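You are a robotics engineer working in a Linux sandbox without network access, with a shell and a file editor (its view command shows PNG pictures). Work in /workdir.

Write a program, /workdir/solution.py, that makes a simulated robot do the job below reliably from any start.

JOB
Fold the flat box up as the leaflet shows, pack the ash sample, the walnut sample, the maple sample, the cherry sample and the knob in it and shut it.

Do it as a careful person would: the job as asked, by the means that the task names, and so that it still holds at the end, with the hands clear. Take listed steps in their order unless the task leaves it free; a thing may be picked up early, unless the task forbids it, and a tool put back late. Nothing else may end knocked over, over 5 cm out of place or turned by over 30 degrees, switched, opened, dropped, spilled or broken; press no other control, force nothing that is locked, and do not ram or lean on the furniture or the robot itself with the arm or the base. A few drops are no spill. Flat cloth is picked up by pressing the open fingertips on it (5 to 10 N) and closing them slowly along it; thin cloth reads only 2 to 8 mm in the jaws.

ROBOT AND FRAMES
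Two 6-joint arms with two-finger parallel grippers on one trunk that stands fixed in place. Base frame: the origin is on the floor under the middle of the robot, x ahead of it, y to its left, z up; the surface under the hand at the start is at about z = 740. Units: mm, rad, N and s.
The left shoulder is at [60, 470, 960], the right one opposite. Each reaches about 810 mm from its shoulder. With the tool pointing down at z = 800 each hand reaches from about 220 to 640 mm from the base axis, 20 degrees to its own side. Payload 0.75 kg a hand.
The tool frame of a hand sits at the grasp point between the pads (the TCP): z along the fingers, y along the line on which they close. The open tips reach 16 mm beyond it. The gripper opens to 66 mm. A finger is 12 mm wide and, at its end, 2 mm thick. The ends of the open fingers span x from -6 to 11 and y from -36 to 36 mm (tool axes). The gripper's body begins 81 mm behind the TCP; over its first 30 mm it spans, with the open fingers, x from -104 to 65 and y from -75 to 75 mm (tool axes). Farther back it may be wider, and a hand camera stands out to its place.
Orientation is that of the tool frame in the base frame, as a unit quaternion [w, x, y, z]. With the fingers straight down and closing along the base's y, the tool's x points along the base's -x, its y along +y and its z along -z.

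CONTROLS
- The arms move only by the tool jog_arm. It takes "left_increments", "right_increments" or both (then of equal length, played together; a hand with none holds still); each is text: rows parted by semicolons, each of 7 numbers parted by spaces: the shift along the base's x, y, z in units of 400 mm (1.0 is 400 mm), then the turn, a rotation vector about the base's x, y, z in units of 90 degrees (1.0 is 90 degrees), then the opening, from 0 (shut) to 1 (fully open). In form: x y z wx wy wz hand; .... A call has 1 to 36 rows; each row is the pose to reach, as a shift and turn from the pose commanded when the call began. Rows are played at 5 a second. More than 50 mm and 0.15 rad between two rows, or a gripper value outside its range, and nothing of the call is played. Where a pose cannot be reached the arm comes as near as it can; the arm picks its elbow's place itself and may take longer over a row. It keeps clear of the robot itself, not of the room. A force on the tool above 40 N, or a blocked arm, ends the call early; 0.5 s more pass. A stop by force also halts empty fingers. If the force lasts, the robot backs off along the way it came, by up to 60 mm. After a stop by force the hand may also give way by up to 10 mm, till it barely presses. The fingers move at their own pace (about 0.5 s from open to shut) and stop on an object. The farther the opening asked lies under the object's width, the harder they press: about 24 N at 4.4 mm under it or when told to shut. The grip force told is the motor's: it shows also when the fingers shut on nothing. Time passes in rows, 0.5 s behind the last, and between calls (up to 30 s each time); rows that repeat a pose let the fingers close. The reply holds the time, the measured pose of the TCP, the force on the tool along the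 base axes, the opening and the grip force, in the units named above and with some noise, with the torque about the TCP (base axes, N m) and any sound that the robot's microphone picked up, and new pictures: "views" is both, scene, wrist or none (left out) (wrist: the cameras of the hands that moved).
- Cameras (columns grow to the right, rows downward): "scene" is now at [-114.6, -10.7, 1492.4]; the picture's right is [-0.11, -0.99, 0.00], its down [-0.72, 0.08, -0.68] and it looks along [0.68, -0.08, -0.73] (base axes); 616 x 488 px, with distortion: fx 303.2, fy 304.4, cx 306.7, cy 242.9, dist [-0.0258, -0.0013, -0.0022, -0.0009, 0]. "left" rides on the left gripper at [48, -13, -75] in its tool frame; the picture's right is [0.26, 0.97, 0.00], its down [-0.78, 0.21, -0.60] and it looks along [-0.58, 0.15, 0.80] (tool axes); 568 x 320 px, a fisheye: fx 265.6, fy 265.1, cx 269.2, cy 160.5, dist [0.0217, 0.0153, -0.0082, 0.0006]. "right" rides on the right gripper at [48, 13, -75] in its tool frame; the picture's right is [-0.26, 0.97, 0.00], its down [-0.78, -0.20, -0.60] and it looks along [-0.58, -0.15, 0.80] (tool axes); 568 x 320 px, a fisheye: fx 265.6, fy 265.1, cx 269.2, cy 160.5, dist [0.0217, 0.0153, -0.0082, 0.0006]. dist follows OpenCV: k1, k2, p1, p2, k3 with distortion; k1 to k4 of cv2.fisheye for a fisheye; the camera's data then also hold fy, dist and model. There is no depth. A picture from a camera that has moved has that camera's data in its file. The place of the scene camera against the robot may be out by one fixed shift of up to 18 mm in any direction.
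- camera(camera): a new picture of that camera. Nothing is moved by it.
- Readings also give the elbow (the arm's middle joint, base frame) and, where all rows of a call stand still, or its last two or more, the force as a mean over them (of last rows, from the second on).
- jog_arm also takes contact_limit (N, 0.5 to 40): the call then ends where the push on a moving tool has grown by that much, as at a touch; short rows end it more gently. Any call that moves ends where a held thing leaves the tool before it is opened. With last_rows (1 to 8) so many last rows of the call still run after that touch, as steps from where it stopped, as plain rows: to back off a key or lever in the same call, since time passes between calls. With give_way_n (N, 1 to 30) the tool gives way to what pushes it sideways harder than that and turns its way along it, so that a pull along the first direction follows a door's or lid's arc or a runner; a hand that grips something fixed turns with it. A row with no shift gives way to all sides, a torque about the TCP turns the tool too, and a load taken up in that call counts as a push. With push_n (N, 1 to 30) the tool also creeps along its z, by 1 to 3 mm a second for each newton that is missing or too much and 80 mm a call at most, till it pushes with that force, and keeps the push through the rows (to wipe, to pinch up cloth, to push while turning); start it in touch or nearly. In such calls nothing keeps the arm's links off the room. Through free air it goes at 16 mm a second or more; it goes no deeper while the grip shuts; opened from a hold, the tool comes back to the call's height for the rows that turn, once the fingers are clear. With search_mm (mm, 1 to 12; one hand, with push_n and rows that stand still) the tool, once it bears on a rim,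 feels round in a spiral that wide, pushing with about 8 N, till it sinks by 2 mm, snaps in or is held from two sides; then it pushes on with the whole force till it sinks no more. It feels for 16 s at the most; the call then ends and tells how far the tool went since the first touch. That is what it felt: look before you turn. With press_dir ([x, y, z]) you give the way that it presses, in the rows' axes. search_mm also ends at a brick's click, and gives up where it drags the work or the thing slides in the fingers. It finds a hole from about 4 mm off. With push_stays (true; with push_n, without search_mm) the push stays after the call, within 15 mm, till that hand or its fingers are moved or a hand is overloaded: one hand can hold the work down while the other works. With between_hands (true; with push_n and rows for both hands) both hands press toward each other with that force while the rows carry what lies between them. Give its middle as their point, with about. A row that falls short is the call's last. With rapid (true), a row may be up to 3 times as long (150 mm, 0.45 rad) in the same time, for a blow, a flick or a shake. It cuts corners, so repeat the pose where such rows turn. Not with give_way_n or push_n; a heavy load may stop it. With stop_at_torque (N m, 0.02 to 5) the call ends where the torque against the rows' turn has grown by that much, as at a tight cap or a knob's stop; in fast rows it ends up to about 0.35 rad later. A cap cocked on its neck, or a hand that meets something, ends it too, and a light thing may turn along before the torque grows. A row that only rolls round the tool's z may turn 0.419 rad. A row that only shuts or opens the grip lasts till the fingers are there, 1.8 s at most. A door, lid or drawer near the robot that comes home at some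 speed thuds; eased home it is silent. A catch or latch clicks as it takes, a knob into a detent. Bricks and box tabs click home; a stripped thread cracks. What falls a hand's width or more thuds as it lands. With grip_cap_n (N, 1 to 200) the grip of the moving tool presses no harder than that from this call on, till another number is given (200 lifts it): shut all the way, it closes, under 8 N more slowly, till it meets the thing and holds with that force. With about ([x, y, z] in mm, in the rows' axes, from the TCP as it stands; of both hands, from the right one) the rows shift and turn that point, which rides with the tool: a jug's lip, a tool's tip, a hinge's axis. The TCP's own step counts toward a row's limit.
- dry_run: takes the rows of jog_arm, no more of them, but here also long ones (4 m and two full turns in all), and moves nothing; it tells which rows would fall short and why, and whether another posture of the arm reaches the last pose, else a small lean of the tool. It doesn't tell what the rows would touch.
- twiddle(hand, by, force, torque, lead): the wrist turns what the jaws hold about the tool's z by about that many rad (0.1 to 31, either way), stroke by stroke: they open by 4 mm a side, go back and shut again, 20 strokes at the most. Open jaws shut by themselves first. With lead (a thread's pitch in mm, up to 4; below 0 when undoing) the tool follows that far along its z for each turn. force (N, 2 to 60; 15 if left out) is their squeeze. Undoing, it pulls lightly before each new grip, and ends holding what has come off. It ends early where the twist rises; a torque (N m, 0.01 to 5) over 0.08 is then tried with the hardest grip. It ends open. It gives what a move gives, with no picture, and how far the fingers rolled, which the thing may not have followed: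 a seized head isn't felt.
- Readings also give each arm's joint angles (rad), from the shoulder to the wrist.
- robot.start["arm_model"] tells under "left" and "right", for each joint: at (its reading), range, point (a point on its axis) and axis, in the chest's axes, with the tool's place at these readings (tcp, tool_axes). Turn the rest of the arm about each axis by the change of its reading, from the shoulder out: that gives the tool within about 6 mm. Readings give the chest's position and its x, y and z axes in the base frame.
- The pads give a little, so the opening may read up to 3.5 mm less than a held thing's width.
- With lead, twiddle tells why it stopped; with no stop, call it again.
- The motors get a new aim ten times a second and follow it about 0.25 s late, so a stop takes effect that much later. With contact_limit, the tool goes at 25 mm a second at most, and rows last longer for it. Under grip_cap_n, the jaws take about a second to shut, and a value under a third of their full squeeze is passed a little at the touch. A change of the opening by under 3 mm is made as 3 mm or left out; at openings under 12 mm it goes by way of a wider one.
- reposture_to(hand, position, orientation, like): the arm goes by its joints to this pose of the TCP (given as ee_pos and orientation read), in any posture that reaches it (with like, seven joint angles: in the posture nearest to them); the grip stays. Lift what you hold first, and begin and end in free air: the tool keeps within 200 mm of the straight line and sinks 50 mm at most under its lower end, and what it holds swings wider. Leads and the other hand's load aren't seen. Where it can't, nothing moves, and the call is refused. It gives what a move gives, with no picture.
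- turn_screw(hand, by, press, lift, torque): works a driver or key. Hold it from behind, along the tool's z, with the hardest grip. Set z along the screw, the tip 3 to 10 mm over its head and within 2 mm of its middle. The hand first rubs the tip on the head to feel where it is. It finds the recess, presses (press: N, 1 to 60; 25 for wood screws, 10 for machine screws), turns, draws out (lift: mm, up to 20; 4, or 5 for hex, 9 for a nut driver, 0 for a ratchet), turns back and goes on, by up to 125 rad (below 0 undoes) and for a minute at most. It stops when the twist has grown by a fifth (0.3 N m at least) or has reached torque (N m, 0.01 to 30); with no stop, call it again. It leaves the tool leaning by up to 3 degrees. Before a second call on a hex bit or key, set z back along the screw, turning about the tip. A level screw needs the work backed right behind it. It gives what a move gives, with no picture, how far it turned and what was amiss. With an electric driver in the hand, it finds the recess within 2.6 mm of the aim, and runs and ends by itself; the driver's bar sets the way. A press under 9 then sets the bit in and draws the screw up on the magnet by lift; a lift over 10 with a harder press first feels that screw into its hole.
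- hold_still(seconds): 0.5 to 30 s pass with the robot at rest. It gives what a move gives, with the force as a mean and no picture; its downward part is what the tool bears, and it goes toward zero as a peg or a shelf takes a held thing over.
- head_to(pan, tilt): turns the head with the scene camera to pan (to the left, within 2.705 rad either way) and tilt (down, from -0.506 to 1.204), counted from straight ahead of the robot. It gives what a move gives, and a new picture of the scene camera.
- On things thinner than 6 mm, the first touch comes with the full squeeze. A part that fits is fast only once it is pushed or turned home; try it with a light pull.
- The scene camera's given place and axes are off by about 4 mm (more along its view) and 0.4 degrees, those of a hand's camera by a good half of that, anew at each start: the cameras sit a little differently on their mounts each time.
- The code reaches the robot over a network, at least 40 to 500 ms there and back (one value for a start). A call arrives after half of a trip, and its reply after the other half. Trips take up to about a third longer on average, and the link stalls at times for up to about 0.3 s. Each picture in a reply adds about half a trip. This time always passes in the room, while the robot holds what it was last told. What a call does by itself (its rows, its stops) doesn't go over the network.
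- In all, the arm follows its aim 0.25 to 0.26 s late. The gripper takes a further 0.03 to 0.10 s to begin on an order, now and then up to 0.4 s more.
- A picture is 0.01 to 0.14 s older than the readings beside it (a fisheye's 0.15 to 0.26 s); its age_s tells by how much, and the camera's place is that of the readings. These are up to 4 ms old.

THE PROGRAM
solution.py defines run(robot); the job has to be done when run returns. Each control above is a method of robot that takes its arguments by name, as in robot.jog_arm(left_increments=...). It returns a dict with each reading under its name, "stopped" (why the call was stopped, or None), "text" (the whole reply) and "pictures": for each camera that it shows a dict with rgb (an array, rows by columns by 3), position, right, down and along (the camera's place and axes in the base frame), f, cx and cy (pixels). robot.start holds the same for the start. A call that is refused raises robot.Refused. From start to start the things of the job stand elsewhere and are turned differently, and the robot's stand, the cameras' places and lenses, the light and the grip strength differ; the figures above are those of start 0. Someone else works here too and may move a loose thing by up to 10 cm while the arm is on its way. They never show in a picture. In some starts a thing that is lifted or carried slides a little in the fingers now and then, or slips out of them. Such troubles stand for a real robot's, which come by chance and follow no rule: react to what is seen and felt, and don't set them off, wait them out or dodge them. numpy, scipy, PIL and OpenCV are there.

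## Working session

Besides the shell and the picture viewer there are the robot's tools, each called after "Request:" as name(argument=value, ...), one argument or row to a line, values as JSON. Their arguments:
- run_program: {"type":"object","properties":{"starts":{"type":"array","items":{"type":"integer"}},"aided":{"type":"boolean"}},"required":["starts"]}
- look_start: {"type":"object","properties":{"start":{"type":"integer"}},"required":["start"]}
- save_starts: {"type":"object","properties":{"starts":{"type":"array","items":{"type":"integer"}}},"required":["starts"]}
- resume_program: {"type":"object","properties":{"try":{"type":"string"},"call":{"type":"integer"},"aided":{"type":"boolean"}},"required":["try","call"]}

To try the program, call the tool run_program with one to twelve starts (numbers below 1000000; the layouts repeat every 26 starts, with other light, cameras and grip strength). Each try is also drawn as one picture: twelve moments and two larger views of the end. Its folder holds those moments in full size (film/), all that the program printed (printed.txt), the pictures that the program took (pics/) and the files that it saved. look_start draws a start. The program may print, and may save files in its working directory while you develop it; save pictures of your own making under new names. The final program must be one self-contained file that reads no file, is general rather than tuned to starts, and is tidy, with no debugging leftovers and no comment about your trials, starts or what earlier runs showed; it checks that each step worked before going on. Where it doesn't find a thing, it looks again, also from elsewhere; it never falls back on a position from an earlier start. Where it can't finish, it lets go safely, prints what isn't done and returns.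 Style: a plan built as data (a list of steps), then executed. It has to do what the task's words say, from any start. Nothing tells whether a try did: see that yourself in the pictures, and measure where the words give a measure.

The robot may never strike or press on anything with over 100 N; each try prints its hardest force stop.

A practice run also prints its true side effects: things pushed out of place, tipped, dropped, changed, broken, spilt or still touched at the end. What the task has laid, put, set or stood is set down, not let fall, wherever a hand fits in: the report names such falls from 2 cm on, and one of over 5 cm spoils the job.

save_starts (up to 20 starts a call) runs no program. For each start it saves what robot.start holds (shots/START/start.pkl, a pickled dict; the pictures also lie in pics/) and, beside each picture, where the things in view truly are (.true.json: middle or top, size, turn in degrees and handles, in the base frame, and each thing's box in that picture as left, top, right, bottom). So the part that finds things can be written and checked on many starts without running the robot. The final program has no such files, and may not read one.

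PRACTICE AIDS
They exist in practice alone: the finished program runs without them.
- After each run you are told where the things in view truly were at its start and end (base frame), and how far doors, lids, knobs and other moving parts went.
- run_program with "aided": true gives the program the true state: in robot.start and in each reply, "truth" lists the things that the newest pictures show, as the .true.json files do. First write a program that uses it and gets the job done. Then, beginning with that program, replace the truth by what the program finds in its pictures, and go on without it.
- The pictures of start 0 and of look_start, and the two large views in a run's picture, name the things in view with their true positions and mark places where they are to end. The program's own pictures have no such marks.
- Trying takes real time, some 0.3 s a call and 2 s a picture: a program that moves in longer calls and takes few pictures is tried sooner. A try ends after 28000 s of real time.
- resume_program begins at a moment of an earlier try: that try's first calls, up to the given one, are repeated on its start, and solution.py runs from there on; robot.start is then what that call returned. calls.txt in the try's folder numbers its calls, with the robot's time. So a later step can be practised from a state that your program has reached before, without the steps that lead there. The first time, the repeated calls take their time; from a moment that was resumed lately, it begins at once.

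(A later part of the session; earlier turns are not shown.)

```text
truly, at the start (base frame, mm): flat box middle [464.0, -244.0, 741.0], turned 147.0 degrees; ash sample middle [346.0, -19.0, 749.0], turned -108.0 degrees; flat box inside top [463.0, -246.0, 743.0], turned 147.0 degrees; walnut sample middle [407.0, 69.0, 749.0], turned -97.0 degrees; maple sample middle [581.0, 42.0, 749.0], turned -53.0 degrees; cherry sample middle [389.0, 181.0, 749.0], turned -66.0 degrees; knob middle [485.0, 59.0, 754.0], turned -72.0 degrees; flat box right side middle [365.0, -181.0, 741.0], turned to 0.0 degrees (shut 90.0, open 0.0); flat box right front ear middle [429.0, -82.0, 741.0], turned to -0.0 degrees (shut 90.0, open 0.0); flat box right back ear middle [303.0, -280.0, 741.0], turned to 0.0 degrees (shut 90.0, open 0.0); flat box front wall middle [527.0, -145.0, 741.0], turned to -0.0 degrees (shut 90.0, open 0.0); flat box back wall middle [401.0, -343.0, 741.0], turned to -0.0 degrees (shut 90.0, open 0.0); flat box wall top middle [543.0, -121.0, 741.0], turned to -0.0 degrees (shut 90.0, open 0.0); flat box inner wall middle [558.0, -97.0, 741.0], turned to 0.0 degrees (shut 90.0, open 0.0); flat box right lid wing middle [249.0, -383.0, 741.0], turned to 0.0 degrees (shut 90.0, open 0.0); flat box lid middle [341.0, -438.0, 741.0], turned to 0.0 degrees (shut 90.0, open 0.0)
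truly, at the end (base frame, mm): flat box middle [414.0, 123.0, 741.0], turned -178.0 degrees; flat box inside top [414.0, 122.0, 743.0], turned -178.0 degrees; flat box wall top middle [411.0, 212.0, 793.0], turned to 88.6 degrees (shut 90.0, open 0.0); flat box lid flap middle [411.0, 203.0, 773.0], turned to 87.6 degrees (shut 90.0, open 0.0); flat box inner wall middle [411.0, 208.0, 768.0], turned to 90.6 degrees (shut 90.0, open 0.0); flat box right lid wing middle [328.0, 117.0, 773.0], turned to 92.5 degrees (shut 90.0, open 0.0); flat box right side middle [322.0, 120.0, 767.0], turned to 89.6 degrees (shut 90.0, open 0.0); flat box lid middle [414.0, 116.0, 793.0], turned to 92.0 degrees (shut 90.0, open 0.0); flat box left side middle [505.0, 127.0, 767.0], turned to 89.4 degrees (shut 90.0, open 0.0); flat box right back ear middle [354.0, 33.0, 767.0], turned to 89.4 degrees (shut 90.0, open 0.0); flat box back wall middle [417.0, 31.0, 767.0], turned to 87.5 degrees (shut 90.0, open 0.0); leaflet middle [750.0, -295.0, 873.0], turned -90.0 degrees
truly, parts that move: flat box right side turns from 90 (shut) to 0 (open) degrees: 0 at the start, 0 to 158.1 on the way, 89.6 at the end; flat box right front ear turns from 90 (shut) to 0 (open) degrees: -0 at the start, -68.8 to 156.8 on the way, 89.6 at the end; flat box right back ear turns from 90 (shut) to 0 (open) degrees: 0 at the start, -68.8 to 172 on the way, 89.4 at the end; flat box front wall turns from 90 (shut) to 0 (open) degrees: -0 at the start, -0 to 90.5 on the way, 89.4 at the end; flat box back wall turns from 90 (shut) to 0 (open) degrees: -0 at the start, -0.4 to 90.5 on the way, 87.5 at the end; flat box wall top turns from 90 (shut) to 0 (open) degrees: -0 at the start, -0 to 97.3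 on the way, 88.6 at the end; flat box inner wall turns from 90 (shut) to 0 (open) degrees: 0 at the start, 0 to 109.7 on the way, 90.6 at the end; flat box right lid wing turns from 90 (shut) to 0 (open) degrees: 0 at the start, 0 to 168.5 on the way, 92.5 at the end

start 1002: the program ran to its end; ended at 1411 s after 812 calls; force stops 0; side effects: none; picture: runs/068_start1002/film.png
truly, at the start (base frame, mm): flat box middle [443.0, -174.0, 741.0], turned 142.0 degrees; ash sample middle [380.0, 96.0, 749.0], turned -89.0 degrees; flat box inside top [442.0, -175.0, 743.0], turned 142.0 degrees; walnut sample middle [485.0, 74.0, 749.0], turned -91.0 degrees; maple sample middle [638.0, 95.0, 749.0], turned -98.0 degrees; cherry sample middle [457.0, 169.0, 749.0], turned -83.0 degrees; knob middle [580.0, 175.0, 754.0], turned -56.0 degrees; flat box right side middle [351.0, -102.0, 741.0], turned to 0.0 degrees (shut 90.0, open 0.0); flat box right front ear middle [423.0, -9.0, 741.0], turned to -0.0 degrees (shut 90.0, open 0.0); flat box right back ear middle [279.0, -194.0, 741.0], turned to 0.0 degrees (shut 90.0, open 0.0); flat box front wall middle [515.0, -82.0, 741.0], turned to -0.0 degrees (shut 90.0, open 0.0); flat box back wall middle [371.0, -266.0, 741.0], turned to -0.0 degrees (shut 90.0, open 0.0); flat box wall top middle [533.0, -59.0, 741.0], turned to -0.0 degrees (shut 90.0, open 0.0); flat box inner wall middle [551.0, -37.0, 741.0], turned to -0.0 degrees (shut 90.0, open 0.0); flat box right lid wing middle [215.0, -291.0, 741.0], turned to 0.0 degrees (shut 90.0, open 0.0); flat box left side middle [535.0, -246.0, 741.0], turned to 0.0 degrees (shut 90.0, open 0.0)
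truly, at the end (base frame, mm): flat box middle [421.0, 121.0, 741.0], turned 178.0 degrees; flat box wall top middle [425.0, 210.0, 793.0], turned to 87.9 degrees (shut 90.0, open 0.0); flat box front wall middle [425.0, 213.0, 767.0], turned to 89.4 degrees (shut 90.0, open 0.0); flat box inner wall middle [425.0, 206.0, 768.0], turned to 91.3 degrees (shut 90.0, open 0.0); flat box lid flap middle [424.0, 201.0, 771.0], turned to 87.2 degrees (shut 90.0, open 0.0); flat box right lid wing middle [333.0, 121.0, 772.0], turned to 87.9 degrees (shut 90.0, open 0.0); flat box right side middle [330.0, 125.0, 767.0], turned to 89.6 degrees (shut 90.0, open 0.0); flat box lid middle [421.0, 114.0, 792.0], turned to 92.5 degrees (shut 90.0, open 0.0); flat box left side middle [513.0, 117.0, 767.0], turned to 90.0 degrees (shut 90.0, open 0.0); flat box right back ear middle [355.0, 35.0, 767.0], turned to 89.5 degrees (shut 90.0, open 0.0); flat box back wall middle [417.0, 29.0, 767.0], turned to 87.6 degrees (shut 90.0, open 0.0)
truly, parts that move: flat box right side turns from 90 (shut) to 0 (open) degrees: 0 at the start, 0 to 157.8 on the way, 89.6 at the end; flat box right front ear turns from 90 (shut) to 0 (open) degrees: -0 at the start, -66.4 to 158.4 on the way, 89.6 at the end; flat box right back ear turns from 90 (shut) to 0 (open) degrees: 0 at the start, -66.3 to 172 on the way, 89.5 at the end; flat box front wall turns from 90 (shut) to 0 (open) degrees: -0 at the start, -0 to 90.8 on the way, 89.4 at the end; flat box back wall turns from 90 (shut) to 0 (open) degrees: -0 at the start, -0.1 to 90.5 on the way, 87.6 at the end; flat box wall top turns from 90 (shut) to 0 (open) degrees: -0 at the start, -0 to 97.9 on the way, 87.9 at the end; flat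 box inner wall turns from 90 (shut) to 0 (open) degrees: -0 at the start, -0 to 109.5 on the way, 91.3 at the end; flat box right lid wing turns from 90 (shut) to 0 (open) degrees: 0 at the start, 0 to 169.6 on the way, 87.9 at the end
fold the near side: the box does not stay where it is put
fold the near wing: the finger does not get to the edge of the card

start 1003: the program ran to its end; ended at 1210 s after 689 calls; force stops 0; side effects: none; picture: runs/068_start1003/film.png
truly, at the start (base frame, mm): flat box middle [449.0, -235.0, 741.0], turned -163.0 degrees; ash sample middle [305.0, 69.0, 749.0], turned -88.0 degrees; flat box inside top [450.0, -237.0, 743.0], turned -163.0 degrees; walnut sample middle [470.0, 56.0, 749.0], turned -101.0 degrees; maple sample middle [572.0, -7.0, 749.0], turned -88.0 degrees; cherry sample middle [440.0, 163.0, 749.0], turned -62.0 degrees; knob middle [541.0, 160.0, 754.0], turned -76.0 degrees; flat box right side middle [337.0, -271.0, 741.0], turned to 0.0 degrees (shut 90.0, open 0.0); flat box right front ear middle [302.0, -158.0, 741.0], turned to -0.0 degrees (shut 90.0, open 0.0); flat box front wall middle [414.0, -123.0, 741.0], turned to -0.0 degrees (shut 90.0, open 0.0); flat box wall top middle [405.0, -96.0, 741.0], turned to -0.0 degrees (shut 90.0, open 0.0); flat box inner wall middle [397.0, -69.0, 741.0], turned to -0.0 degrees (shut 90.0, open 0.0); flat box right back ear middle [373.0, -382.0, 741.0], turned to 0.0 degrees (shut 90.0, open 0.0); flat box back wall middle [484.0, -347.0, 741.0], turned to -0.0 degrees (shut 90.0, open 0.0); flat box left side middle [561.0, -200.0, 741.0], turned to 0.0 degrees (shut 90.0, open 0.0); flat box left front ear middle [525.0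, -88.0, 741.0], turned to -0.0 degrees (shut 90.0, open 0.0)
truly, at the end (base frame, mm): flat box middle [425.0, 123.0, 741.0], turned 180.0 degrees; flat box inside top [425.0, 121.0, 743.0], turned 180.0 degrees; flat box wall top middle [425.0, 211.0, 793.0], turned to 89.0 degrees (shut 90.0, open 0.0); flat box inner wall middle [425.0, 207.0, 768.0], turned to 90.2 degrees (shut 90.0, open 0.0); flat box lid flap middle [425.0, 203.0, 771.0], turned to 87.1 degrees (shut 90.0, open 0.0); flat box right side middle [333.0, 123.0, 767.0], turned to 89.3 degrees (shut 90.0, open 0.0); flat box right lid wing middle [337.0, 119.0, 772.0], turned to 87.9 degrees (shut 90.0, open 0.0); flat box lid middle [425.0, 116.0, 792.0], turned to 92.6 degrees (shut 90.0, open 0.0); flat box left side middle [517.0, 122.0, 767.0], turned to 89.3 degrees (shut 90.0, open 0.0); flat box right back ear middle [361.0, 34.0, 767.0], turned to 89.7 degrees (shut 90.0, open 0.0); flat box back wall middle [424.0, 30.0, 767.0], turned to 87.7 degrees (shut 90.0, open 0.0)
truly, parts that move: flat box right side turns from 90 (shut) to 0 (open) degrees: 0 at the start, 0 to 156.6 on the way, 89.3 at the end; flat box right front ear turns from 90 (shut) to 0 (open) degrees: -0 at the start, -63.1 to 156.9 on the way, 89.6 at the end; flat box front wall turns from 90 (shut) to 0 (open) degrees: -0 at the start, -0 to 90.7 on the way, 89.5 at the end; flat box wall top turns from 90 (shut) to 0 (open) degrees: -0 at the start, -0 to 97.3 on the way, 89 at the end; flat box inner wall turns from 90 (shut) to 0 (open) degrees: -0 at the start, -0 to 109.4 on the way, 90.2 at the end; flat box right back ear turns from 90 (shut) to 0 (open) degrees: 0 at the start, -63 to 172 on the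 way, 89.7 at the end; flat box back wall turns from 90 (shut) to 0 (open) degrees: -0 at the start, -0.6 to 90.5 on the way, 87.7 at the end; flat box left side turns from 90 (shut) to 0 (open) degrees: 0 at the start, 0 to 159.9 on the way, 89.3 at the end

start 1005: the program ran to its end; ended at 1204 s after 683 calls; force stops 0; side effects: none; picture: runs/068_start1005/film.png
truly, at the start (base frame, mm): flat box middle [347.0, -177.0, 741.0], turned -178.0 degrees; ash sample middle [325.0, 96.0, 749.0], turned -80.0 degrees; flat box inside top [347.0, -179.0, 743.0], turned -178.0 degrees; walnut sample middle [454.0, 72.0, 749.0], turned -92.0 degrees; maple sample middle [580.0, -14.0, 749.0], turned -92.0 degrees; cherry sample middle [439.0, 155.0, 749.0], turned -114.0 degrees; knob middle [561.0, 77.0, 754.0], turned -72.0 degrees; flat box inner wall middle [342.0, -3.0, 741.0], turned to -0.0 degrees (shut 90.0, open 0.0); flat box wall top middle [343.0, -31.0, 741.0], turned to -0.0 degrees (shut 90.0, open 0.0); flat box left front ear middle [460.0, -56.0, 741.0], turned to -0.0 degrees (shut 90.0, open 0.0); flat box front wall middle [343.0, -60.0, 741.0], turned to -0.0 degrees (shut 90.0, open 0.0); flat box right side middle [230.0, -181.0, 741.0], turned to -0.0 degrees (shut 90.0, open 0.0); flat box right front ear middle [227.0, -63.0, 741.0], turned to -0.0 degrees (shut 90.0, open 0.0); flat box left side middle [464.0, -173.0, 741.0], turned to 0.0 degrees (shut 90.0, open 0.0); flat box back wall middle [351.0, -294.0, 741.0], turned to -0.0 degrees (shut 90.0, open 0.0); flat box right back ear middle [234.0, -297.0, 741.0], turned to 0.0 degrees (shut 90.0, open 0.0)
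truly, at the end (base frame, mm): flat box middle [429.0, 121.0, 741.0], turned 178.0 degrees; flat box inside top [429.0, 119.0, 743.0], turned 178.0 degrees; flat box wall top middle [432.0, 209.0, 793.0], turned to 89.7 degrees (shut 90.0, open 0.0); flat box front wall middle [432.0, 213.0, 767.0], turned to 89.4 degrees (shut 90.0, open 0.0); flat box lid flap middle [432.0, 201.0, 775.0], turned to 88.0 degrees (shut 90.0, open 0.0); flat box inner wall middle [432.0, 206.0, 767.0], turned to 89.5 degrees (shut 90.0, open 0.0); flat box right lid wing middle [342.0, 120.0, 774.0], turned to 88.8 degrees (shut 90.0, open 0.0); flat box right side middle [338.0, 124.0, 767.0], turned to 89.2 degrees (shut 90.0, open 0.0); flat box lid middle [429.0, 114.0, 794.0], turned to 91.5 degrees (shut 90.0, open 0.0); flat box left side middle [521.0, 118.0, 767.0], turned to 89.2 degrees (shut 90.0, open 0.0); flat box right back ear middle [364.0, 34.0, 767.0], turned to 89.4 degrees (shut 90.0, open 0.0); flat box back wall middle [427.0, 28.0, 767.0], turned to 87.4 degrees (shut 90.0, open 0.0)
truly, parts that move: flat box inner wall turns from 90 (shut) to 0 (open) degrees: -0 at the start, -0 to 109.5 on the way, 89.5 at the end; flat box wall top turns from 90 (shut) to 0 (open) degrees: -0 at the start, -0 to 98.8 on the way, 89.7 at the end; flat box left front ear turns from 90 (shut) to 0 (open) degrees: -0 at the start, -76.2 to 160.1 on the way, 89.6 at the end; flat box front wall turns from 90 (shut) to 0 (open) degrees: -0 at the start, -0 to 90.7 on the way, 89.4 at the end; flat box right side turns from 90 (shut) to 0 (open) degrees: -0 at the start, -0 to 158.4 on the way, 89.2 at the end; flat box right front ear turns from 90 (shut) to 0 (open) degrees: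 -0 at the start, -69.8 to 156.7 on the way, 89.6 at the end; flat box left side turns from 90 (shut) to 0 (open) degrees: 0 at the start, 0 to 160.5 on the way, 89.2 at the end; flat box back wall turns from 90 (shut) to 0 (open) degrees: -0 at the start, -0.1 to 90.5 on the way, 87.4 at the end

start 1007: the program ran to its end; ended at 1352 s after 743 calls; force stops 0; side effects: none; picture: runs/068_start1007/film.png
truly, at the start (base frame, mm): flat box middle [498.0, -255.0, 741.0], turned -156.0 degrees; ash sample middle [307.0, -45.0, 749.0], turned -91.0 degrees; flat box inside top [498.0, -256.0, 743.0], turned -156.0 degrees; walnut sample middle [453.0, 14.0, 749.0], turned -62.0 degrees; maple sample middle [571.0, 34.0, 749.0], turned -51.0 degrees; cherry sample middle [319.0, 51.0, 749.0], turned -97.0 degrees; knob middle [577.0, 155.0, 754.0], turned -91.0 degrees; flat box right front ear middle [343.0, -195.0, 741.0], turned to -0.0 degrees (shut 90.0, open 0.0); flat box right side middle [391.0, -302.0, 741.0], turned to 0.0 degrees (shut 90.0, open 0.0); flat box front wall middle [450.0, -148.0, 741.0], turned to -0.0 degrees (shut 90.0, open 0.0); flat box wall top middle [438.0, -121.0, 741.0], turned to -0.0 degrees (shut 90.0, open 0.0); flat box inner wall middle [426.0, -95.0, 741.0], turned to -0.0 degrees (shut 90.0, open 0.0); flat box right back ear middle [438.0, -409.0, 741.0], turned to 0.0 degrees (shut 90.0, open 0.0); flat box left front ear middle [557.0, -100.0, 741.0], turned to -0.0 degrees (shut 90.0, open 0.0); flat box back wall middle [545.0, -362.0, 741.0], turned to -0.0 degrees (shut 90.0, open 0.0); flat box left side middle [605.0, -207.0, 741.0], turned to 0.0 degrees (shut 90.0, open 0.0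)
truly, at the end (base frame, mm): flat box middle [424.0, 119.0, 741.0], turned 180.0 degrees; flat box wall top middle [425.0, 207.0, 793.0], turned to 87.9 degrees (shut 90.0, open 0.0); flat box lid flap middle [425.0, 199.0, 774.0], turned to 87.9 degrees (shut 90.0, open 0.0); flat box inner wall middle [425.0, 204.0, 768.0], turned to 91.3 degrees (shut 90.0, open 0.0); flat box right lid wing middle [338.0, 116.0, 774.0], turned to 91.9 degrees (shut 90.0, open 0.0); flat box right side middle [333.0, 119.0, 767.0], turned to 89.8 degrees (shut 90.0, open 0.0); flat box lid middle [424.0, 112.0, 794.0], turned to 91.7 degrees (shut 90.0, open 0.0); flat box left side middle [516.0, 119.0, 767.0], turned to 89.9 degrees (shut 90.0, open 0.0); flat box back wall middle [424.0, 26.0, 767.0], turned to 87.5 degrees (shut 90.0, open 0.0)
truly, parts that move: flat box right front ear turns from 90 (shut) to 0 (open) degrees: -0 at the start, -68.7 to 156.8 on the way, 89.6 at the end; flat box right side turns from 90 (shut) to 0 (open) degrees: 0 at the start, 0 to 158.1 on the way, 89.8 at the end; flat box front wall turns from 90 (shut) to 0 (open) degrees: -0 at the start, -0 to 90.6 on the way, 89.4 at the end; flat box wall top turns from 90 (shut) to 0 (open) degrees: -0 at the start, -0 to 97.1 on the way, 87.9 at the end; flat box inner wall turns from 90 (shut) to 0 (open) degrees: -0 at the start, -0 to 109.2 on the way, 91.3 at the end; flat box right back ear turns from 90 (shut) to 0 (open) degrees: 0 at the start, -68.7 to 172 on the way, 90.1 at the end; flat box left front ear turns from 90 (shut) to 0 (open) degrees: -0 at the start, -74.6 to 159.2 on the way, 89.6 at the end; flat box back wall turns from 90 (shut) to 0 (open) degrees: -0 at the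 start, -0.4 to 90.5 on the way, 87.5 at the end
pack the cherry sample: the box has moved

start 1008: the program ran to its end; ended at 1301 s after 739 calls; force stops 1, the hardest at 40 N; side effects: none; picture: runs/068_start1008/film.png
truly, at the start (base frame, mm): flat box middle [396.0, -220.0, 741.0], turned 143.0 degrees; ash sample middle [339.0, 47.0, 749.0], turned -113.0 degrees; flat box inside top [395.0, -221.0, 743.0], turned 143.0 degrees; walnut sample middle [509.0, 77.0, 749.0], turned -88.0 degrees; maple sample middle [607.0, 37.0, 749.0], turned -67.0 degrees; cherry sample middle [418.0, 181.0, 749.0], turned -59.0 degrees; knob middle [570.0, 158.0, 754.0], turned -72.0 degrees; flat box right side middle [303.0, -148.0, 741.0], turned to 0.0 degrees (shut 90.0, open 0.0); flat box front wall middle [467.0, -126.0, 741.0], turned to -0.0 degrees (shut 90.0, open 0.0); flat box right front ear middle [375.0, -55.0, 741.0], turned to -0.0 degrees (shut 90.0, open 0.0); flat box wall top middle [485.0, -104.0, 741.0], turned to -0.0 degrees (shut 90.0, open 0.0); flat box inner wall middle [502.0, -81.0, 741.0], turned to -0.0 degrees (shut 90.0, open 0.0); flat box back wall middle [325.0, -313.0, 741.0], turned to -0.0 degrees (shut 90.0, open 0.0); flat box left side middle [489.0, -291.0, 741.0], turned to 0.0 degrees (shut 90.0, open 0.0); flat box right back ear middle [232.0, -241.0, 741.0], turned to 0.0 degrees (shut 90.0, open 0.0); flat box left front ear middle [560.0, -197.0, 741.0], turned to -0.0 degrees (shut 90.0, open 0.0)
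truly, at the end (base frame, mm): flat box middle [411.0, 127.0, 741.0], turned 179.0 degrees; flat box wall top middle [413.0, 216.0, 793.0], turned to 88.3 degrees (shut 90.0, open 0.0); flat box front wall middle [413.0, 219.0, 767.0], turned to 89.4 degrees (shut 90.0, open 0.0); flat box lid flap middle [412.0, 207.0, 772.0], turned to 87.6 degrees (shut 90.0, open 0.0); flat box inner wall middle [412.0, 212.0, 768.0], turned to 90.9 degrees (shut 90.0, open 0.0); flat box right lid wing middle [326.0, 125.0, 773.0], turned to 94.0 degrees (shut 90.0, open 0.0); flat box right side middle [319.0, 128.0, 767.0], turned to 89.2 degrees (shut 90.0, open 0.0); flat box lid middle [411.0, 120.0, 793.0], turned to 92.1 degrees (shut 90.0, open 0.0); flat box left side middle [503.0, 126.0, 767.0], turned to 90.0 degrees (shut 90.0, open 0.0); flat box right back ear middle [347.0, 40.0, 767.0], turned to 89.5 degrees (shut 90.0, open 0.0); flat box back wall middle [410.0, 35.0, 767.0], turned to 87.6 degrees (shut 90.0, open 0.0); leaflet middle [721.0, -346.0, 873.0], turned -96.0 degrees
truly, parts that move: flat box right side turns from 90 (shut) to 0 (open) degrees: 0 at the start, 0 to 158.9 on the way, 89.2 at the end; flat box front wall turns from 90 (shut) to 0 (open) degrees: -0 at the start, -0 to 90.6 on the way, 89.4 at the end; flat box right front ear turns from 90 (shut) to 0 (open) degrees: -0 at the start, -71.2 to 160.1 on the way, 89.6 at the end; flat box wall top turns from 90 (shut) to 0 (open) degrees: -0 at the start, -0 to 98.1 on the way, 88.3 at the end; flat box inner wall turns from 90 (shut) to 0 (open) degrees: -0 at the start, -0 to 109.6 on the way, 90.9 at the end; flat box back wall turns from 90 (shut) to 0 (open) degrees: -0 at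 the start, -0.8 to 90.5 on the way, 87.6 at the end; flat box left side turns from 90 (shut) to 0 (open) degrees: 0 at the start, 0 to 160.6 on the way, 90 at the end; flat box right back ear turns from 90 (shut) to 0 (open) degrees: 0 at the start, -71.1 to 172 on the way, 89.5 at the end
fold the flap: stopped in row 6 (right hand): the force on the tool passed its limit at 40 N (the readings are from after the stop); the commanded pos
```

```bash
cd /workdir && cat build.sh && cat lg.sh && ls runs | tail -15 && wc -l src/p*.py && W=170 ./lg.sh 068_start72 0 0 | head -60
```

```text
#!/bin/sh
cd /workdir; (cat src/p1.py; echo; echo; cat src/p2.py; echo; echo; cat src/p3.py src/p4.py src/p5.py "$@") > solution.py
#!/bin/sh
# lg.sh RUN FROM TO : log lines of steps FROM..TO, holder readings dropped
awk -v a=$2 -v b=$3 'BEGIN{k=-1} {L[n++]=$0} /^(OK|FAILED) /{k=$2; if(k>=a&&k<=b) for(i=0;i<n;i++) print L[i]; n=0} END{if(k<b) for(i=0;i<n;i++) print L[i]}' runs/$1/log.txt | sed -E 's/ +/ /g; s/\[ /[/g; s/ \]/]/g; s/([0-9])\.([] ])/\1\2/g' | cut -c1-${W:-130}
064_start75
064_start84
064_start89
068_start1000
068_start1001
068_start1002
068_start1003
068_start1004
068_start1005
068_start1006
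068_start1007
068_start1008
068_start1042
068_start1055
068_start72
  226 src/p1.py
  269 src/p2.py
  284 src/p3.py
  521 src/p4.py
  633 src/p5.py
 1933 total
 5 l[-506.8 553.9 296.5] d[-1.8 -2 2.5] g66 [395.9 -219.5 -37.4]
 6 r[90.9 -89.9 183] d[1.5 -1.1 -0.1] g66 
 8 r[51.6 33.6 123.6] d[-0.1 2.8 -0.3] g66 
 10 r[-31.6 -115.5 65.8] d[-1 2.1 3.6] g66 
 12 r[55.2 -89.9 123.3] d[0 2.9 3.6] g66 
 14 r[-2 -27.9 171.7] d[-1 1.7 -0.3] g66 
 16 r[-41.1 83.8 94.1] d[-3.2 0.3 -1.9] g66 
 18 r[53.9 112.4 188] d[3 -1.8 -1.3] g66 
 20 r[98.3 -137.2 126.5] d[2.1 -0.7 0.2] g66 
 22 r[56.7 -65.4 134.2] d[-0.2 2 0.9] g66 
 24 r[28.8 -4.2 89.4] d[-0.6 2.1 3.2] g66 
 26 r[6.7 -45.5 176.3] d[-0.7 0.7 2.1] g66 
 28 r[1.1 42.2 182.4] d[1.3 0.3 -0.6] g66 
 30 r[-45.8 67 138] d[-0.6 1.4 -0.9] g66 
 32 r[63.3 91.7 168.7] d[2.3 -0.3 -2.1] g66 
calibrate the arms: the right hand's camera does not find the blank
 34 l[-508.5 553.2 397.2] d[-1.3 -0.3 0.7] g66 
 35 r[66.9 94.1 266.2] d[1.5 -0.2 -2.4] g66 
 36 l[-391.3 405.3 160.4] d[-0.5 1.2 0.4] g66 
 37 r[7.6 -124.5 162.7] d[1.6 -1.1 2.7] g66 
 40 l[-390.9 404 162.2] d[-0.1 -0.1 2.2] g66 
 41 r[6.5 -124.2 161.3] d[0.6 -0.8 1.3] g66 
 46 l[-504.3 556.9 295.6] d[0.2 0.6 1.6] g66 
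 47 r[56.5 -232.1 202.4] d[0.6 -0.8 3.5] g66 
 49 r[10.8 10.6 147.7] d[-1.4 2 0.5] g66 
 51 r[51.1 -143.3 113.8] d[1.7 0.9 2.9] g66 
 53 r[-39.1 -135.6 95.9] d[-0.2 2.7 0.5] g66 
 55 r[-100.9 140.6 75.3] d[-1.3 0.5 -2.9] g66 
 57 r[77.6 -97.4 93.2] d[4.9 2.3 0.7] g66 
 59 r[24.8 -73 152.9] d[0.5 -0 1.7] g66 
 61 r[26.3 52.3 97.4] d[-1 0.1 -0.6] g66 
 63 r[70.6 -221.8 77.5] d[1.6 0.8 2] g66 
 65 r[76.4 -61.8 64.9] d[-0.4 1.2 0.5] g66 
 67 r[65.2 -105.8 169.8] d[0.6 1.8 4.2] g66 
 69 r[89 99.4 178.1] d[-1.5 0.8 -2.4] g66 
 71 r[6.3 -123.8 296.7] d[0.1 -0.6 2.7] g66 
 72 r[118.3 -275.1 296.6] d[-2.1 -0 2.6] g66 
 73 l[-57.1 162.1 89.5] d[-2.7 -3.5 -4.9] g66 
 75 l[-114.1 112.6 69.8] d[-1.2 -0.7 -3.5] g66 
 77 l[-25.7 142.2 71.9] d[-1.9 0.9 -3.7] g66 
 79 l[-129.4 135.9 140.6] d[-0.6 -0 -5.2] g66 
 81 l[-67.3 195.4 79.5] d[0.7 3 -2.3] g66 
 83 l[-94.3 255.5 131.7] d[-0.2 1.2 -7.5] g66 
 85 l[-110 173.3 96.2] d[-1.2 -0.3 -6.7] g66 
 87 l[-122 19.2 111.7] d[-1.1 -2.9 -2.8] g66 
 89 l[-392.5 405.6 295.9] d[-2.2 1.2 1.9] g66 
 90 l[-391.5 406.4 160.7] d[-1.2 2 0.7] g66 
 91 r[4.3 -123 161.3] d[-1.9 0.2 1.3] g66 
 gauge [0.8 -1.1 0.1] fit 2217 209
OK 0 calibrate the arms call 92 t 186.6 cpu 13 
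```

```bash
cd /workdir && cat src/p3.py
```

```text
# ---------------------------------------------------------------- seeing

SCENE_DOUBT = np.repeat([10, 0.007], 3)     # shift and turn of the scene camera


class View:
    """A picture with the place of its camera, balanced by the table's colour in all pictures
    that this camera has taken."""

    def __init__(self, picture, hand, errors, whites):
        self.lens, self.hand = picture, hand
        self.errors = hand.errors if hand else errors
        self.told = (np.array(picture["position"], float),
                     np.column_stack([picture[axis] for axis in ("right", "down", "along")]))
        if hand:
            self.q = hand.measured
            tcp, axes = forward(hand.name, self.q)
            self.told = (self.told[0] - tcp) @ axes, axes.T @ self.told[1]
        self.slack = np.zeros(6)
        self.slack_doubt = np.repeat([0.8, 0.003] if hand else [1.2, 0.0005], 3)
        self.place()
        rgb = cv2.GaussianBlur(picture["rgb"].astype(np.float32), (0, 0), 0.7)
        whites.append(self.white(rgb))
        self.rgb = balanced(rgb, np.median(whites, axis=0).astype(np.float32))

    def place(self):
        """Works out the camera's pose from the known errors, and this picture's own slack."""
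        errors, (eye, axes) = self.errors, self.told
        eye, axes = eye + errors[-6:-3], spin(errors[-3:]) @ axes
        if self.hand:
            tcp, tool = true_pose(self.hand.name, self.q, errors)
            eye, axes = tcp + tool @ eye, tool @ axes
        self.eye, self.axes = eye - axes @ self.slack[:3], axes @ spin(-self.slack[3:])

    def on_table(self, rays):
        """Which rays end on the free part of the table."""
        x, y, _ = (self.eye + rays * ((TABLE - self.eye[2]) / np.minimum(rays[:, 2:], -1e-3))).T
        return (np.abs(x - 465) < 175) & (np.abs(y + 150) < 500)

    def white(self, rgb):
        pixels = np.mgrid[0:rgb.shape[1]:4, 0:rgb.shape[0]:4].reshape(2, -1).T
        pixels = pixels[self.on_table(self.rays(pixels))]
        colours = np.vstack([rgb[pixels[:, 1], pixels[:, 0]], [1, 1, 1]])
        level = np.percentile(colours[:, 2], 97)
        white = colours[colours[:, 2] >= 0.76 * level]
        unclipped = white[white.max(1) < 250]
        white = unclipped if len(unclipped) > 30 else white
        return np.median(white / white[:, 2:], axis=0) * level

    def pixels(self, points):
        """Where points in the camera's own axes show."""
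        (x, y, z), k = np.moveaxis(points, -1, 0), self.lens["dist"]
        if self.lens["model"] == "fisheye":
            radius = np.hypot(x, y) + 1e-9
            angle = np.minimum(np.arctan2(radius, z), 1.6)
            scale = angle * np.polyval([*k[3::-1], 1], angle ** 2) / radius
            a, b = x * scale, y * scale
        else:
            x, y = x / np.maximum(z, 1), y / np.maximum(z, 1)
            r2 = x * x + y * y
            scale = 1 + r2 * (k[0] + r2 * k[1])
            a = x * scale + 2 * k[2] * x * y + k[3] * (r2 + 2 * x * x)
            b = y * scale + 2 * k[3] * x * y + k[2] * (r2 + 2 * y * y)
        return np.stack([a * self.lens["f"] + self.lens["cx"],
                         b * self.lens["fy"] + self.lens["cy"]], axis=-1)

    def project(self, points):
        return self.pixels((points - self.eye) @ self.axes)

    def rays(self, pixels):
        lens = self.lens
        if len(pixels) == 0:
            return np.zeros((0, 3))
        matrix = np.array([[lens["f"], 0, lens["cx"]], [0, lens["fy"], lens["cy"]], [0, 0, 1]])
        undistort = cv2.fisheye.undistortPoints if lens["model"] == "fisheye" else cv2.undistortPoints
        flat = undistort(np.array(pixels, float).reshape(-1, 1, 2), matrix, np.array(lens["dist"]))
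        return np.c_[flat[:, 0], np.ones(len(flat))] @ self.axes.T

    def inside(self, pixels, margin=0):
        return ((pixels >= margin) & (pixels < np.array(self.rgb.shape[1::-1]) - 1 - margin)).all(-1)

    def evidence(self, body):
        """A map that is 1 where the body's material shows, -1 on the table, and 0 on the arms."""
        material, table = classify(self.rgb, body.warmth)
        if isinstance(body, Thing):     # its label belongs to it
            material = binary_fill_holes(material)
        return np.subtract(material, table & ~material, dtype=np.float32)

    def sample(self, image, points):
        pixels = self.project(points)
        inside = self.inside(pixels)
        index = np.rint(pixels * inside[..., None]).astype(int)
        return image[index[..., 1], index[..., 0]] * inside


def balanced(rgb, white):
    """Colours as shares of the table's. Glare clips the red first and pales the rest, so there
    the red is made up from what tint is left between green and blue."""
    red, green, blue = np.moveaxis(rgb / white, -1, 0)
    glare = np.clip((rgb.max(-1) - 228) / 14, 0, 1)
    tint = np.minimum(green - blue, (rgb[..., 1] - rgb[..., 2]) / 255)
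    lacking = np.maximum(blue + np.clip(5 * tint, 0, 0.14) - red, 0)
    return np.dstack([red + glare * lacking, green, blue])


def classify(rgb, warmth):
    """Which balanced colours are card or wood, and which are the table."""
    red, blue = rgb[..., 0], rgb[..., 2]
    warm = (red - blue) / (red + blue + 0.02)
    return (warm > warmth) & (red - blue > 0.06), (np.abs(warm) < 0.7 * warmth) & (blue > 0.42)


def edges(view, body, reach):
    """Looks for the body's silhouette up to reach pixels from where it should be.

    Returns the rim points that were found, their pixels, the silhouette's normals there, and
    the number of points at which the picture plainly disagrees."""
    points, along = body.rims()
    pixels = view.project(points)
    normals = unit((view.project(points + along) - pixels)[:, ::-1] * [1, -1])
    index = np.nonzero(view.inside(pixels, 4))[0]

    def covered(offset):
        return body.hit(view.eye, view.rays(pixels[index] + normals[index] * offset))

    ahead, behind = covered(0.2), covered(-0.2)
    normals[index[ahead]] *= -1
    index = index[ahead != behind]
    index = index[~covered(4) & covered(-3)]
    pixels, normals = pixels[index], normals[index]
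    if len(index) == 0:
        return index, pixels, normals, 0
    offsets = np.arange(-reach - 3, reach + 3.1, 0.5)
    lines = (pixels[:, None] + normals[:, None] * offsets[:, None]).astype(np.float32)
    colours = cv2.remap(view.rgb, lines[..., 0], lines[..., 1], cv2.INTER_LINEAR)
    material, table = classify(colours, body.warmth)
    tint = colours[..., 0] - colours[..., 2]
    drop = tint[:, 4:-8] - tint[:, 8:-4]
    before, here, after = drop[:, :-2], drop[:, 1:-1], drop[:, 2:]
    valid = (here >= before) & (here > after) & material[:, 2:-12] & table[:, 13:-1]
    best = np.argmax(here * valid / (1 + (offsets[7:-7] / reach) ** 2), axis=1)
    row = np.arange(len(index))
    found = valid[row, best] & (here[row, best] > 0.02)
    bulge = np.minimum(before - 2 * here + after, -1e-9)[row, best]
    shift = offsets[7:-7][best] + 0.25 * (before - after)[row, best] / bulge
    beyond = view.on_table(view.rays(lines[:, -1]))
    wrong = ~found & (table[:, :6].all(1) | material[:, -6:].all(1) & beyond)
    return index[found], (pixels + normals * shift[:, None])[found], normals[found], wrong.sum()


def adjust(views, body, unknowns, reaches):
    """Fits the body's silhouette to the pictures.

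    An unknown is an array or dict, a key into it, and how far its value may be off. Returns how
    many points of each picture agree with the result, and how many disagree."""
    start = np.array([store[key] for store, key, _ in unknowns], float)
    doubt = np.concatenate([[u[2] for u in unknowns]] + [view.slack_doubt for view in views])
    count = len(unknowns)

    def in_cameras(found):
        points = body.rims()[0]
        for view in views:
            view.place()
        return np.vstack([(points[f[0]] - view.eye) @ view.axes for view, f in zip(views, found)])

    for reach in reaches:
        found = [edges(view, body, reach if view.hand else min(reach, 2 + reach / 4)) for view in views]
        points = in_cameras(found)
        parts = np.split(np.arange(len(points)), np.cumsum([len(f[0]) for f in found])[:-1])
        miss, slopes = np.zeros(len(points)), np.zeros((len(points), 3))
        matrix = np.zeros((len(points), len(doubt)))
        for k, (view, part, (_, pixels, normals, _)) in enumerate(zip(views, parts, found)):
            across = [((view.pixels(points[part] + step) - pixels) * normals).sum(1)
                      for step in (0, X, Y, Z)]
            miss[part], slopes[part] = across[0], np.transpose(across[1:] - across[0])
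            matrix[part, count + 6 * k:count + 6 * k + 6] = np.c_[
                slopes[part], np.cross(points[part], slopes[part])] * view.slack_doubt
        for k, (store, key, spread) in enumerate(unknowns):
            store[key] += spread / 100
            matrix[:, k] = ((in_cameras(found) - points) * slopes).sum(1) * 100
            store[key] -= spread / 100
        now = np.concatenate([[store[key] for store, key, _ in unknowns] - start]
                             + [view.slack for view in views]) / doubt
        step = np.zeros(len(doubt))
        for scale in np.geomspace(reach / 2, max(0.5, reach / 8), 6):
            weighted = matrix.T / (1 + ((miss + matrix @ step) / scale) ** 2) / (scale + 0.5) ** 2
            step = -np.linalg.solve(weighted @ matrix + np.eye(len(step)), weighted @ miss + now)
        miss, step = miss + matrix @ step, step * doubt
        for (store, key, _), change in zip(unknowns, step):
            store[key] += change
        for view, change in zip(views, step[count:].reshape(-1, 6)):
            view.slack += change
            view.place()
    agree = np.array([(np.abs(miss[part]) < 1.2).sum() for part in parts])
    return agree, np.array([len(part) + f[3] for part, f in zip(parts, found)]) - agree


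def pose_unknowns(body, shift=15, yaw=6):
    return [(body.pose, 0, shift), (body.pose, 1, shift), (body.pose, 2, yaw)]


def search(views, body, spans, step, yaws, hide=()):
    """Moves the body to the pose on a grid that fits the pictures best; returns its score.

    Small things must also have table around them, and what is in hide does not count."""
    points = body.local(body.surface())
    points = points[::len(points) // 200 + 1]
    weights = np.full(len(points), 1 / len(points))
    if isinstance(body, Thing):
        points = np.vstack([points, body.ring])
        weights = np.r_[weights, np.full(len(body.ring), -1 / len(body.ring))] / 2
    grid = np.array(np.meshgrid(*[np.arange(lo, hi + 1, step) for lo, hi in spans], body.floor))
    grid = grid.reshape(3, -1).T
    scores = np.zeros((len(yaws), len(grid)))
    for view in views:
        image = view.evidence(body)
        for other in hide:
            pixels = np.argwhere(image > 0)
            image[tuple(pixels[other.hit(view.eye, view.rays(pixels[:, ::-1]))].T)] = -1
        for score, yaw in zip(scores, yaws):
            score += view.sample(image, grid[:, None] + points @ about(Z, yaw).T) @ weights
    k, n = np.unravel_index(scores.argmax(), scores.shape)
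    body.pose[:] = *grid[n, :2], yaws[k]
    return scores[k, n] / len(views)


def around(body, shift):
    return [(value - shift, value + shift) for value in body.pose[:2]]


def align(view, box):
    """Turns and shifts an uncalibrated hand camera till the blank shows where it should.
    Returns whether it then does."""
    points = box.surface()[::3]
    image = cv2.GaussianBlur(view.evidence(box), (0, 0), 2)
    rim = box.rims()[0][::4]
    ring = rim + unit(rim - box.at(0, -80, 1.5)) * 20
    ring = ring[~np.any([box.hit(point + Z * 50, -Z[None]) for point in ring], axis=1)]
    tcp = true_pose(view.hand.name, view.q, view.errors)[0]
    best = np.zeros(3)
    for size in (0.035, 0.012):
        twists = best + size * (np.indices((7, 7, 7)).reshape(3, -1).T - 3)
        turns = Rotation.from_rotvec(-twists).as_matrix().transpose(0, 2, 1)
        on, off = [view.sample(image, tcp + (p - tcp) @ turns).mean(1) for p in (points, ring)]
        best = twists[(on - off / 2 - norm(twists) / 5).argmax()]
    view.slack[3:] = -best @ view.axes
    view.slack[:3] = -np.cross(best, view.eye - tcp) @ view.axes
    view.place()
    usual, view.slack_doubt = view.slack_doubt, np.repeat([10, 0.05], 3)
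    agree, disagree = adjust([view], box, [], (24, 12, 6, 3))
    view.slack_doubt = usual
    return agree[0] > 50 + 2 * disagree[0]


def likeness(views, box, shapes):
    """How well the box's silhouette explains the pictures in each of these shapes, which give
    angles for the same creases."""
    carried = list(shapes[0])
    for name, (parent, *_) in PANELS.items():
        if parent in carried:
            carried.append(name)
    scores = np.zeros(len(shapes))
    for view in views:
        image = view.evidence(box)
        image[::2] *= view.hand is None
        stride = 3 if view.hand else 1
        pixels = np.argwhere(image[::stride, ::stride]) * stride
        rays = view.rays(pixels[:, ::-1])
        reach = box.at(0, -80) - view.eye
        near = norm(np.cross(unit(rays), reach)) < 320
        rays, values = rays[near], image[tuple(pixels[near].T)]
        free = ~box.hit(view.eye, rays, set(PANELS) - set(carried))
        for k, shape in enumerate(shapes):
            box.angles.update(shape)
            scores[k] += values[free] @ box.hit(view.eye, rays[free], carried)
    return scores


def find_angle(views, box, panel):
    """Of the angles that explain the pictures best, takes the one nearest to the expected angle."""
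    expected, angles = box.angles[panel], np.arange(-40, 131, 5)
    scores = likeness(views, box, [{panel: angle} for angle in angles])
    good = angles[scores >= scores.max() - 0.2 * np.ptp(scores) - 8]
    box.angles[panel] = float(np.clip(expected, good.min(), good.max()))
```

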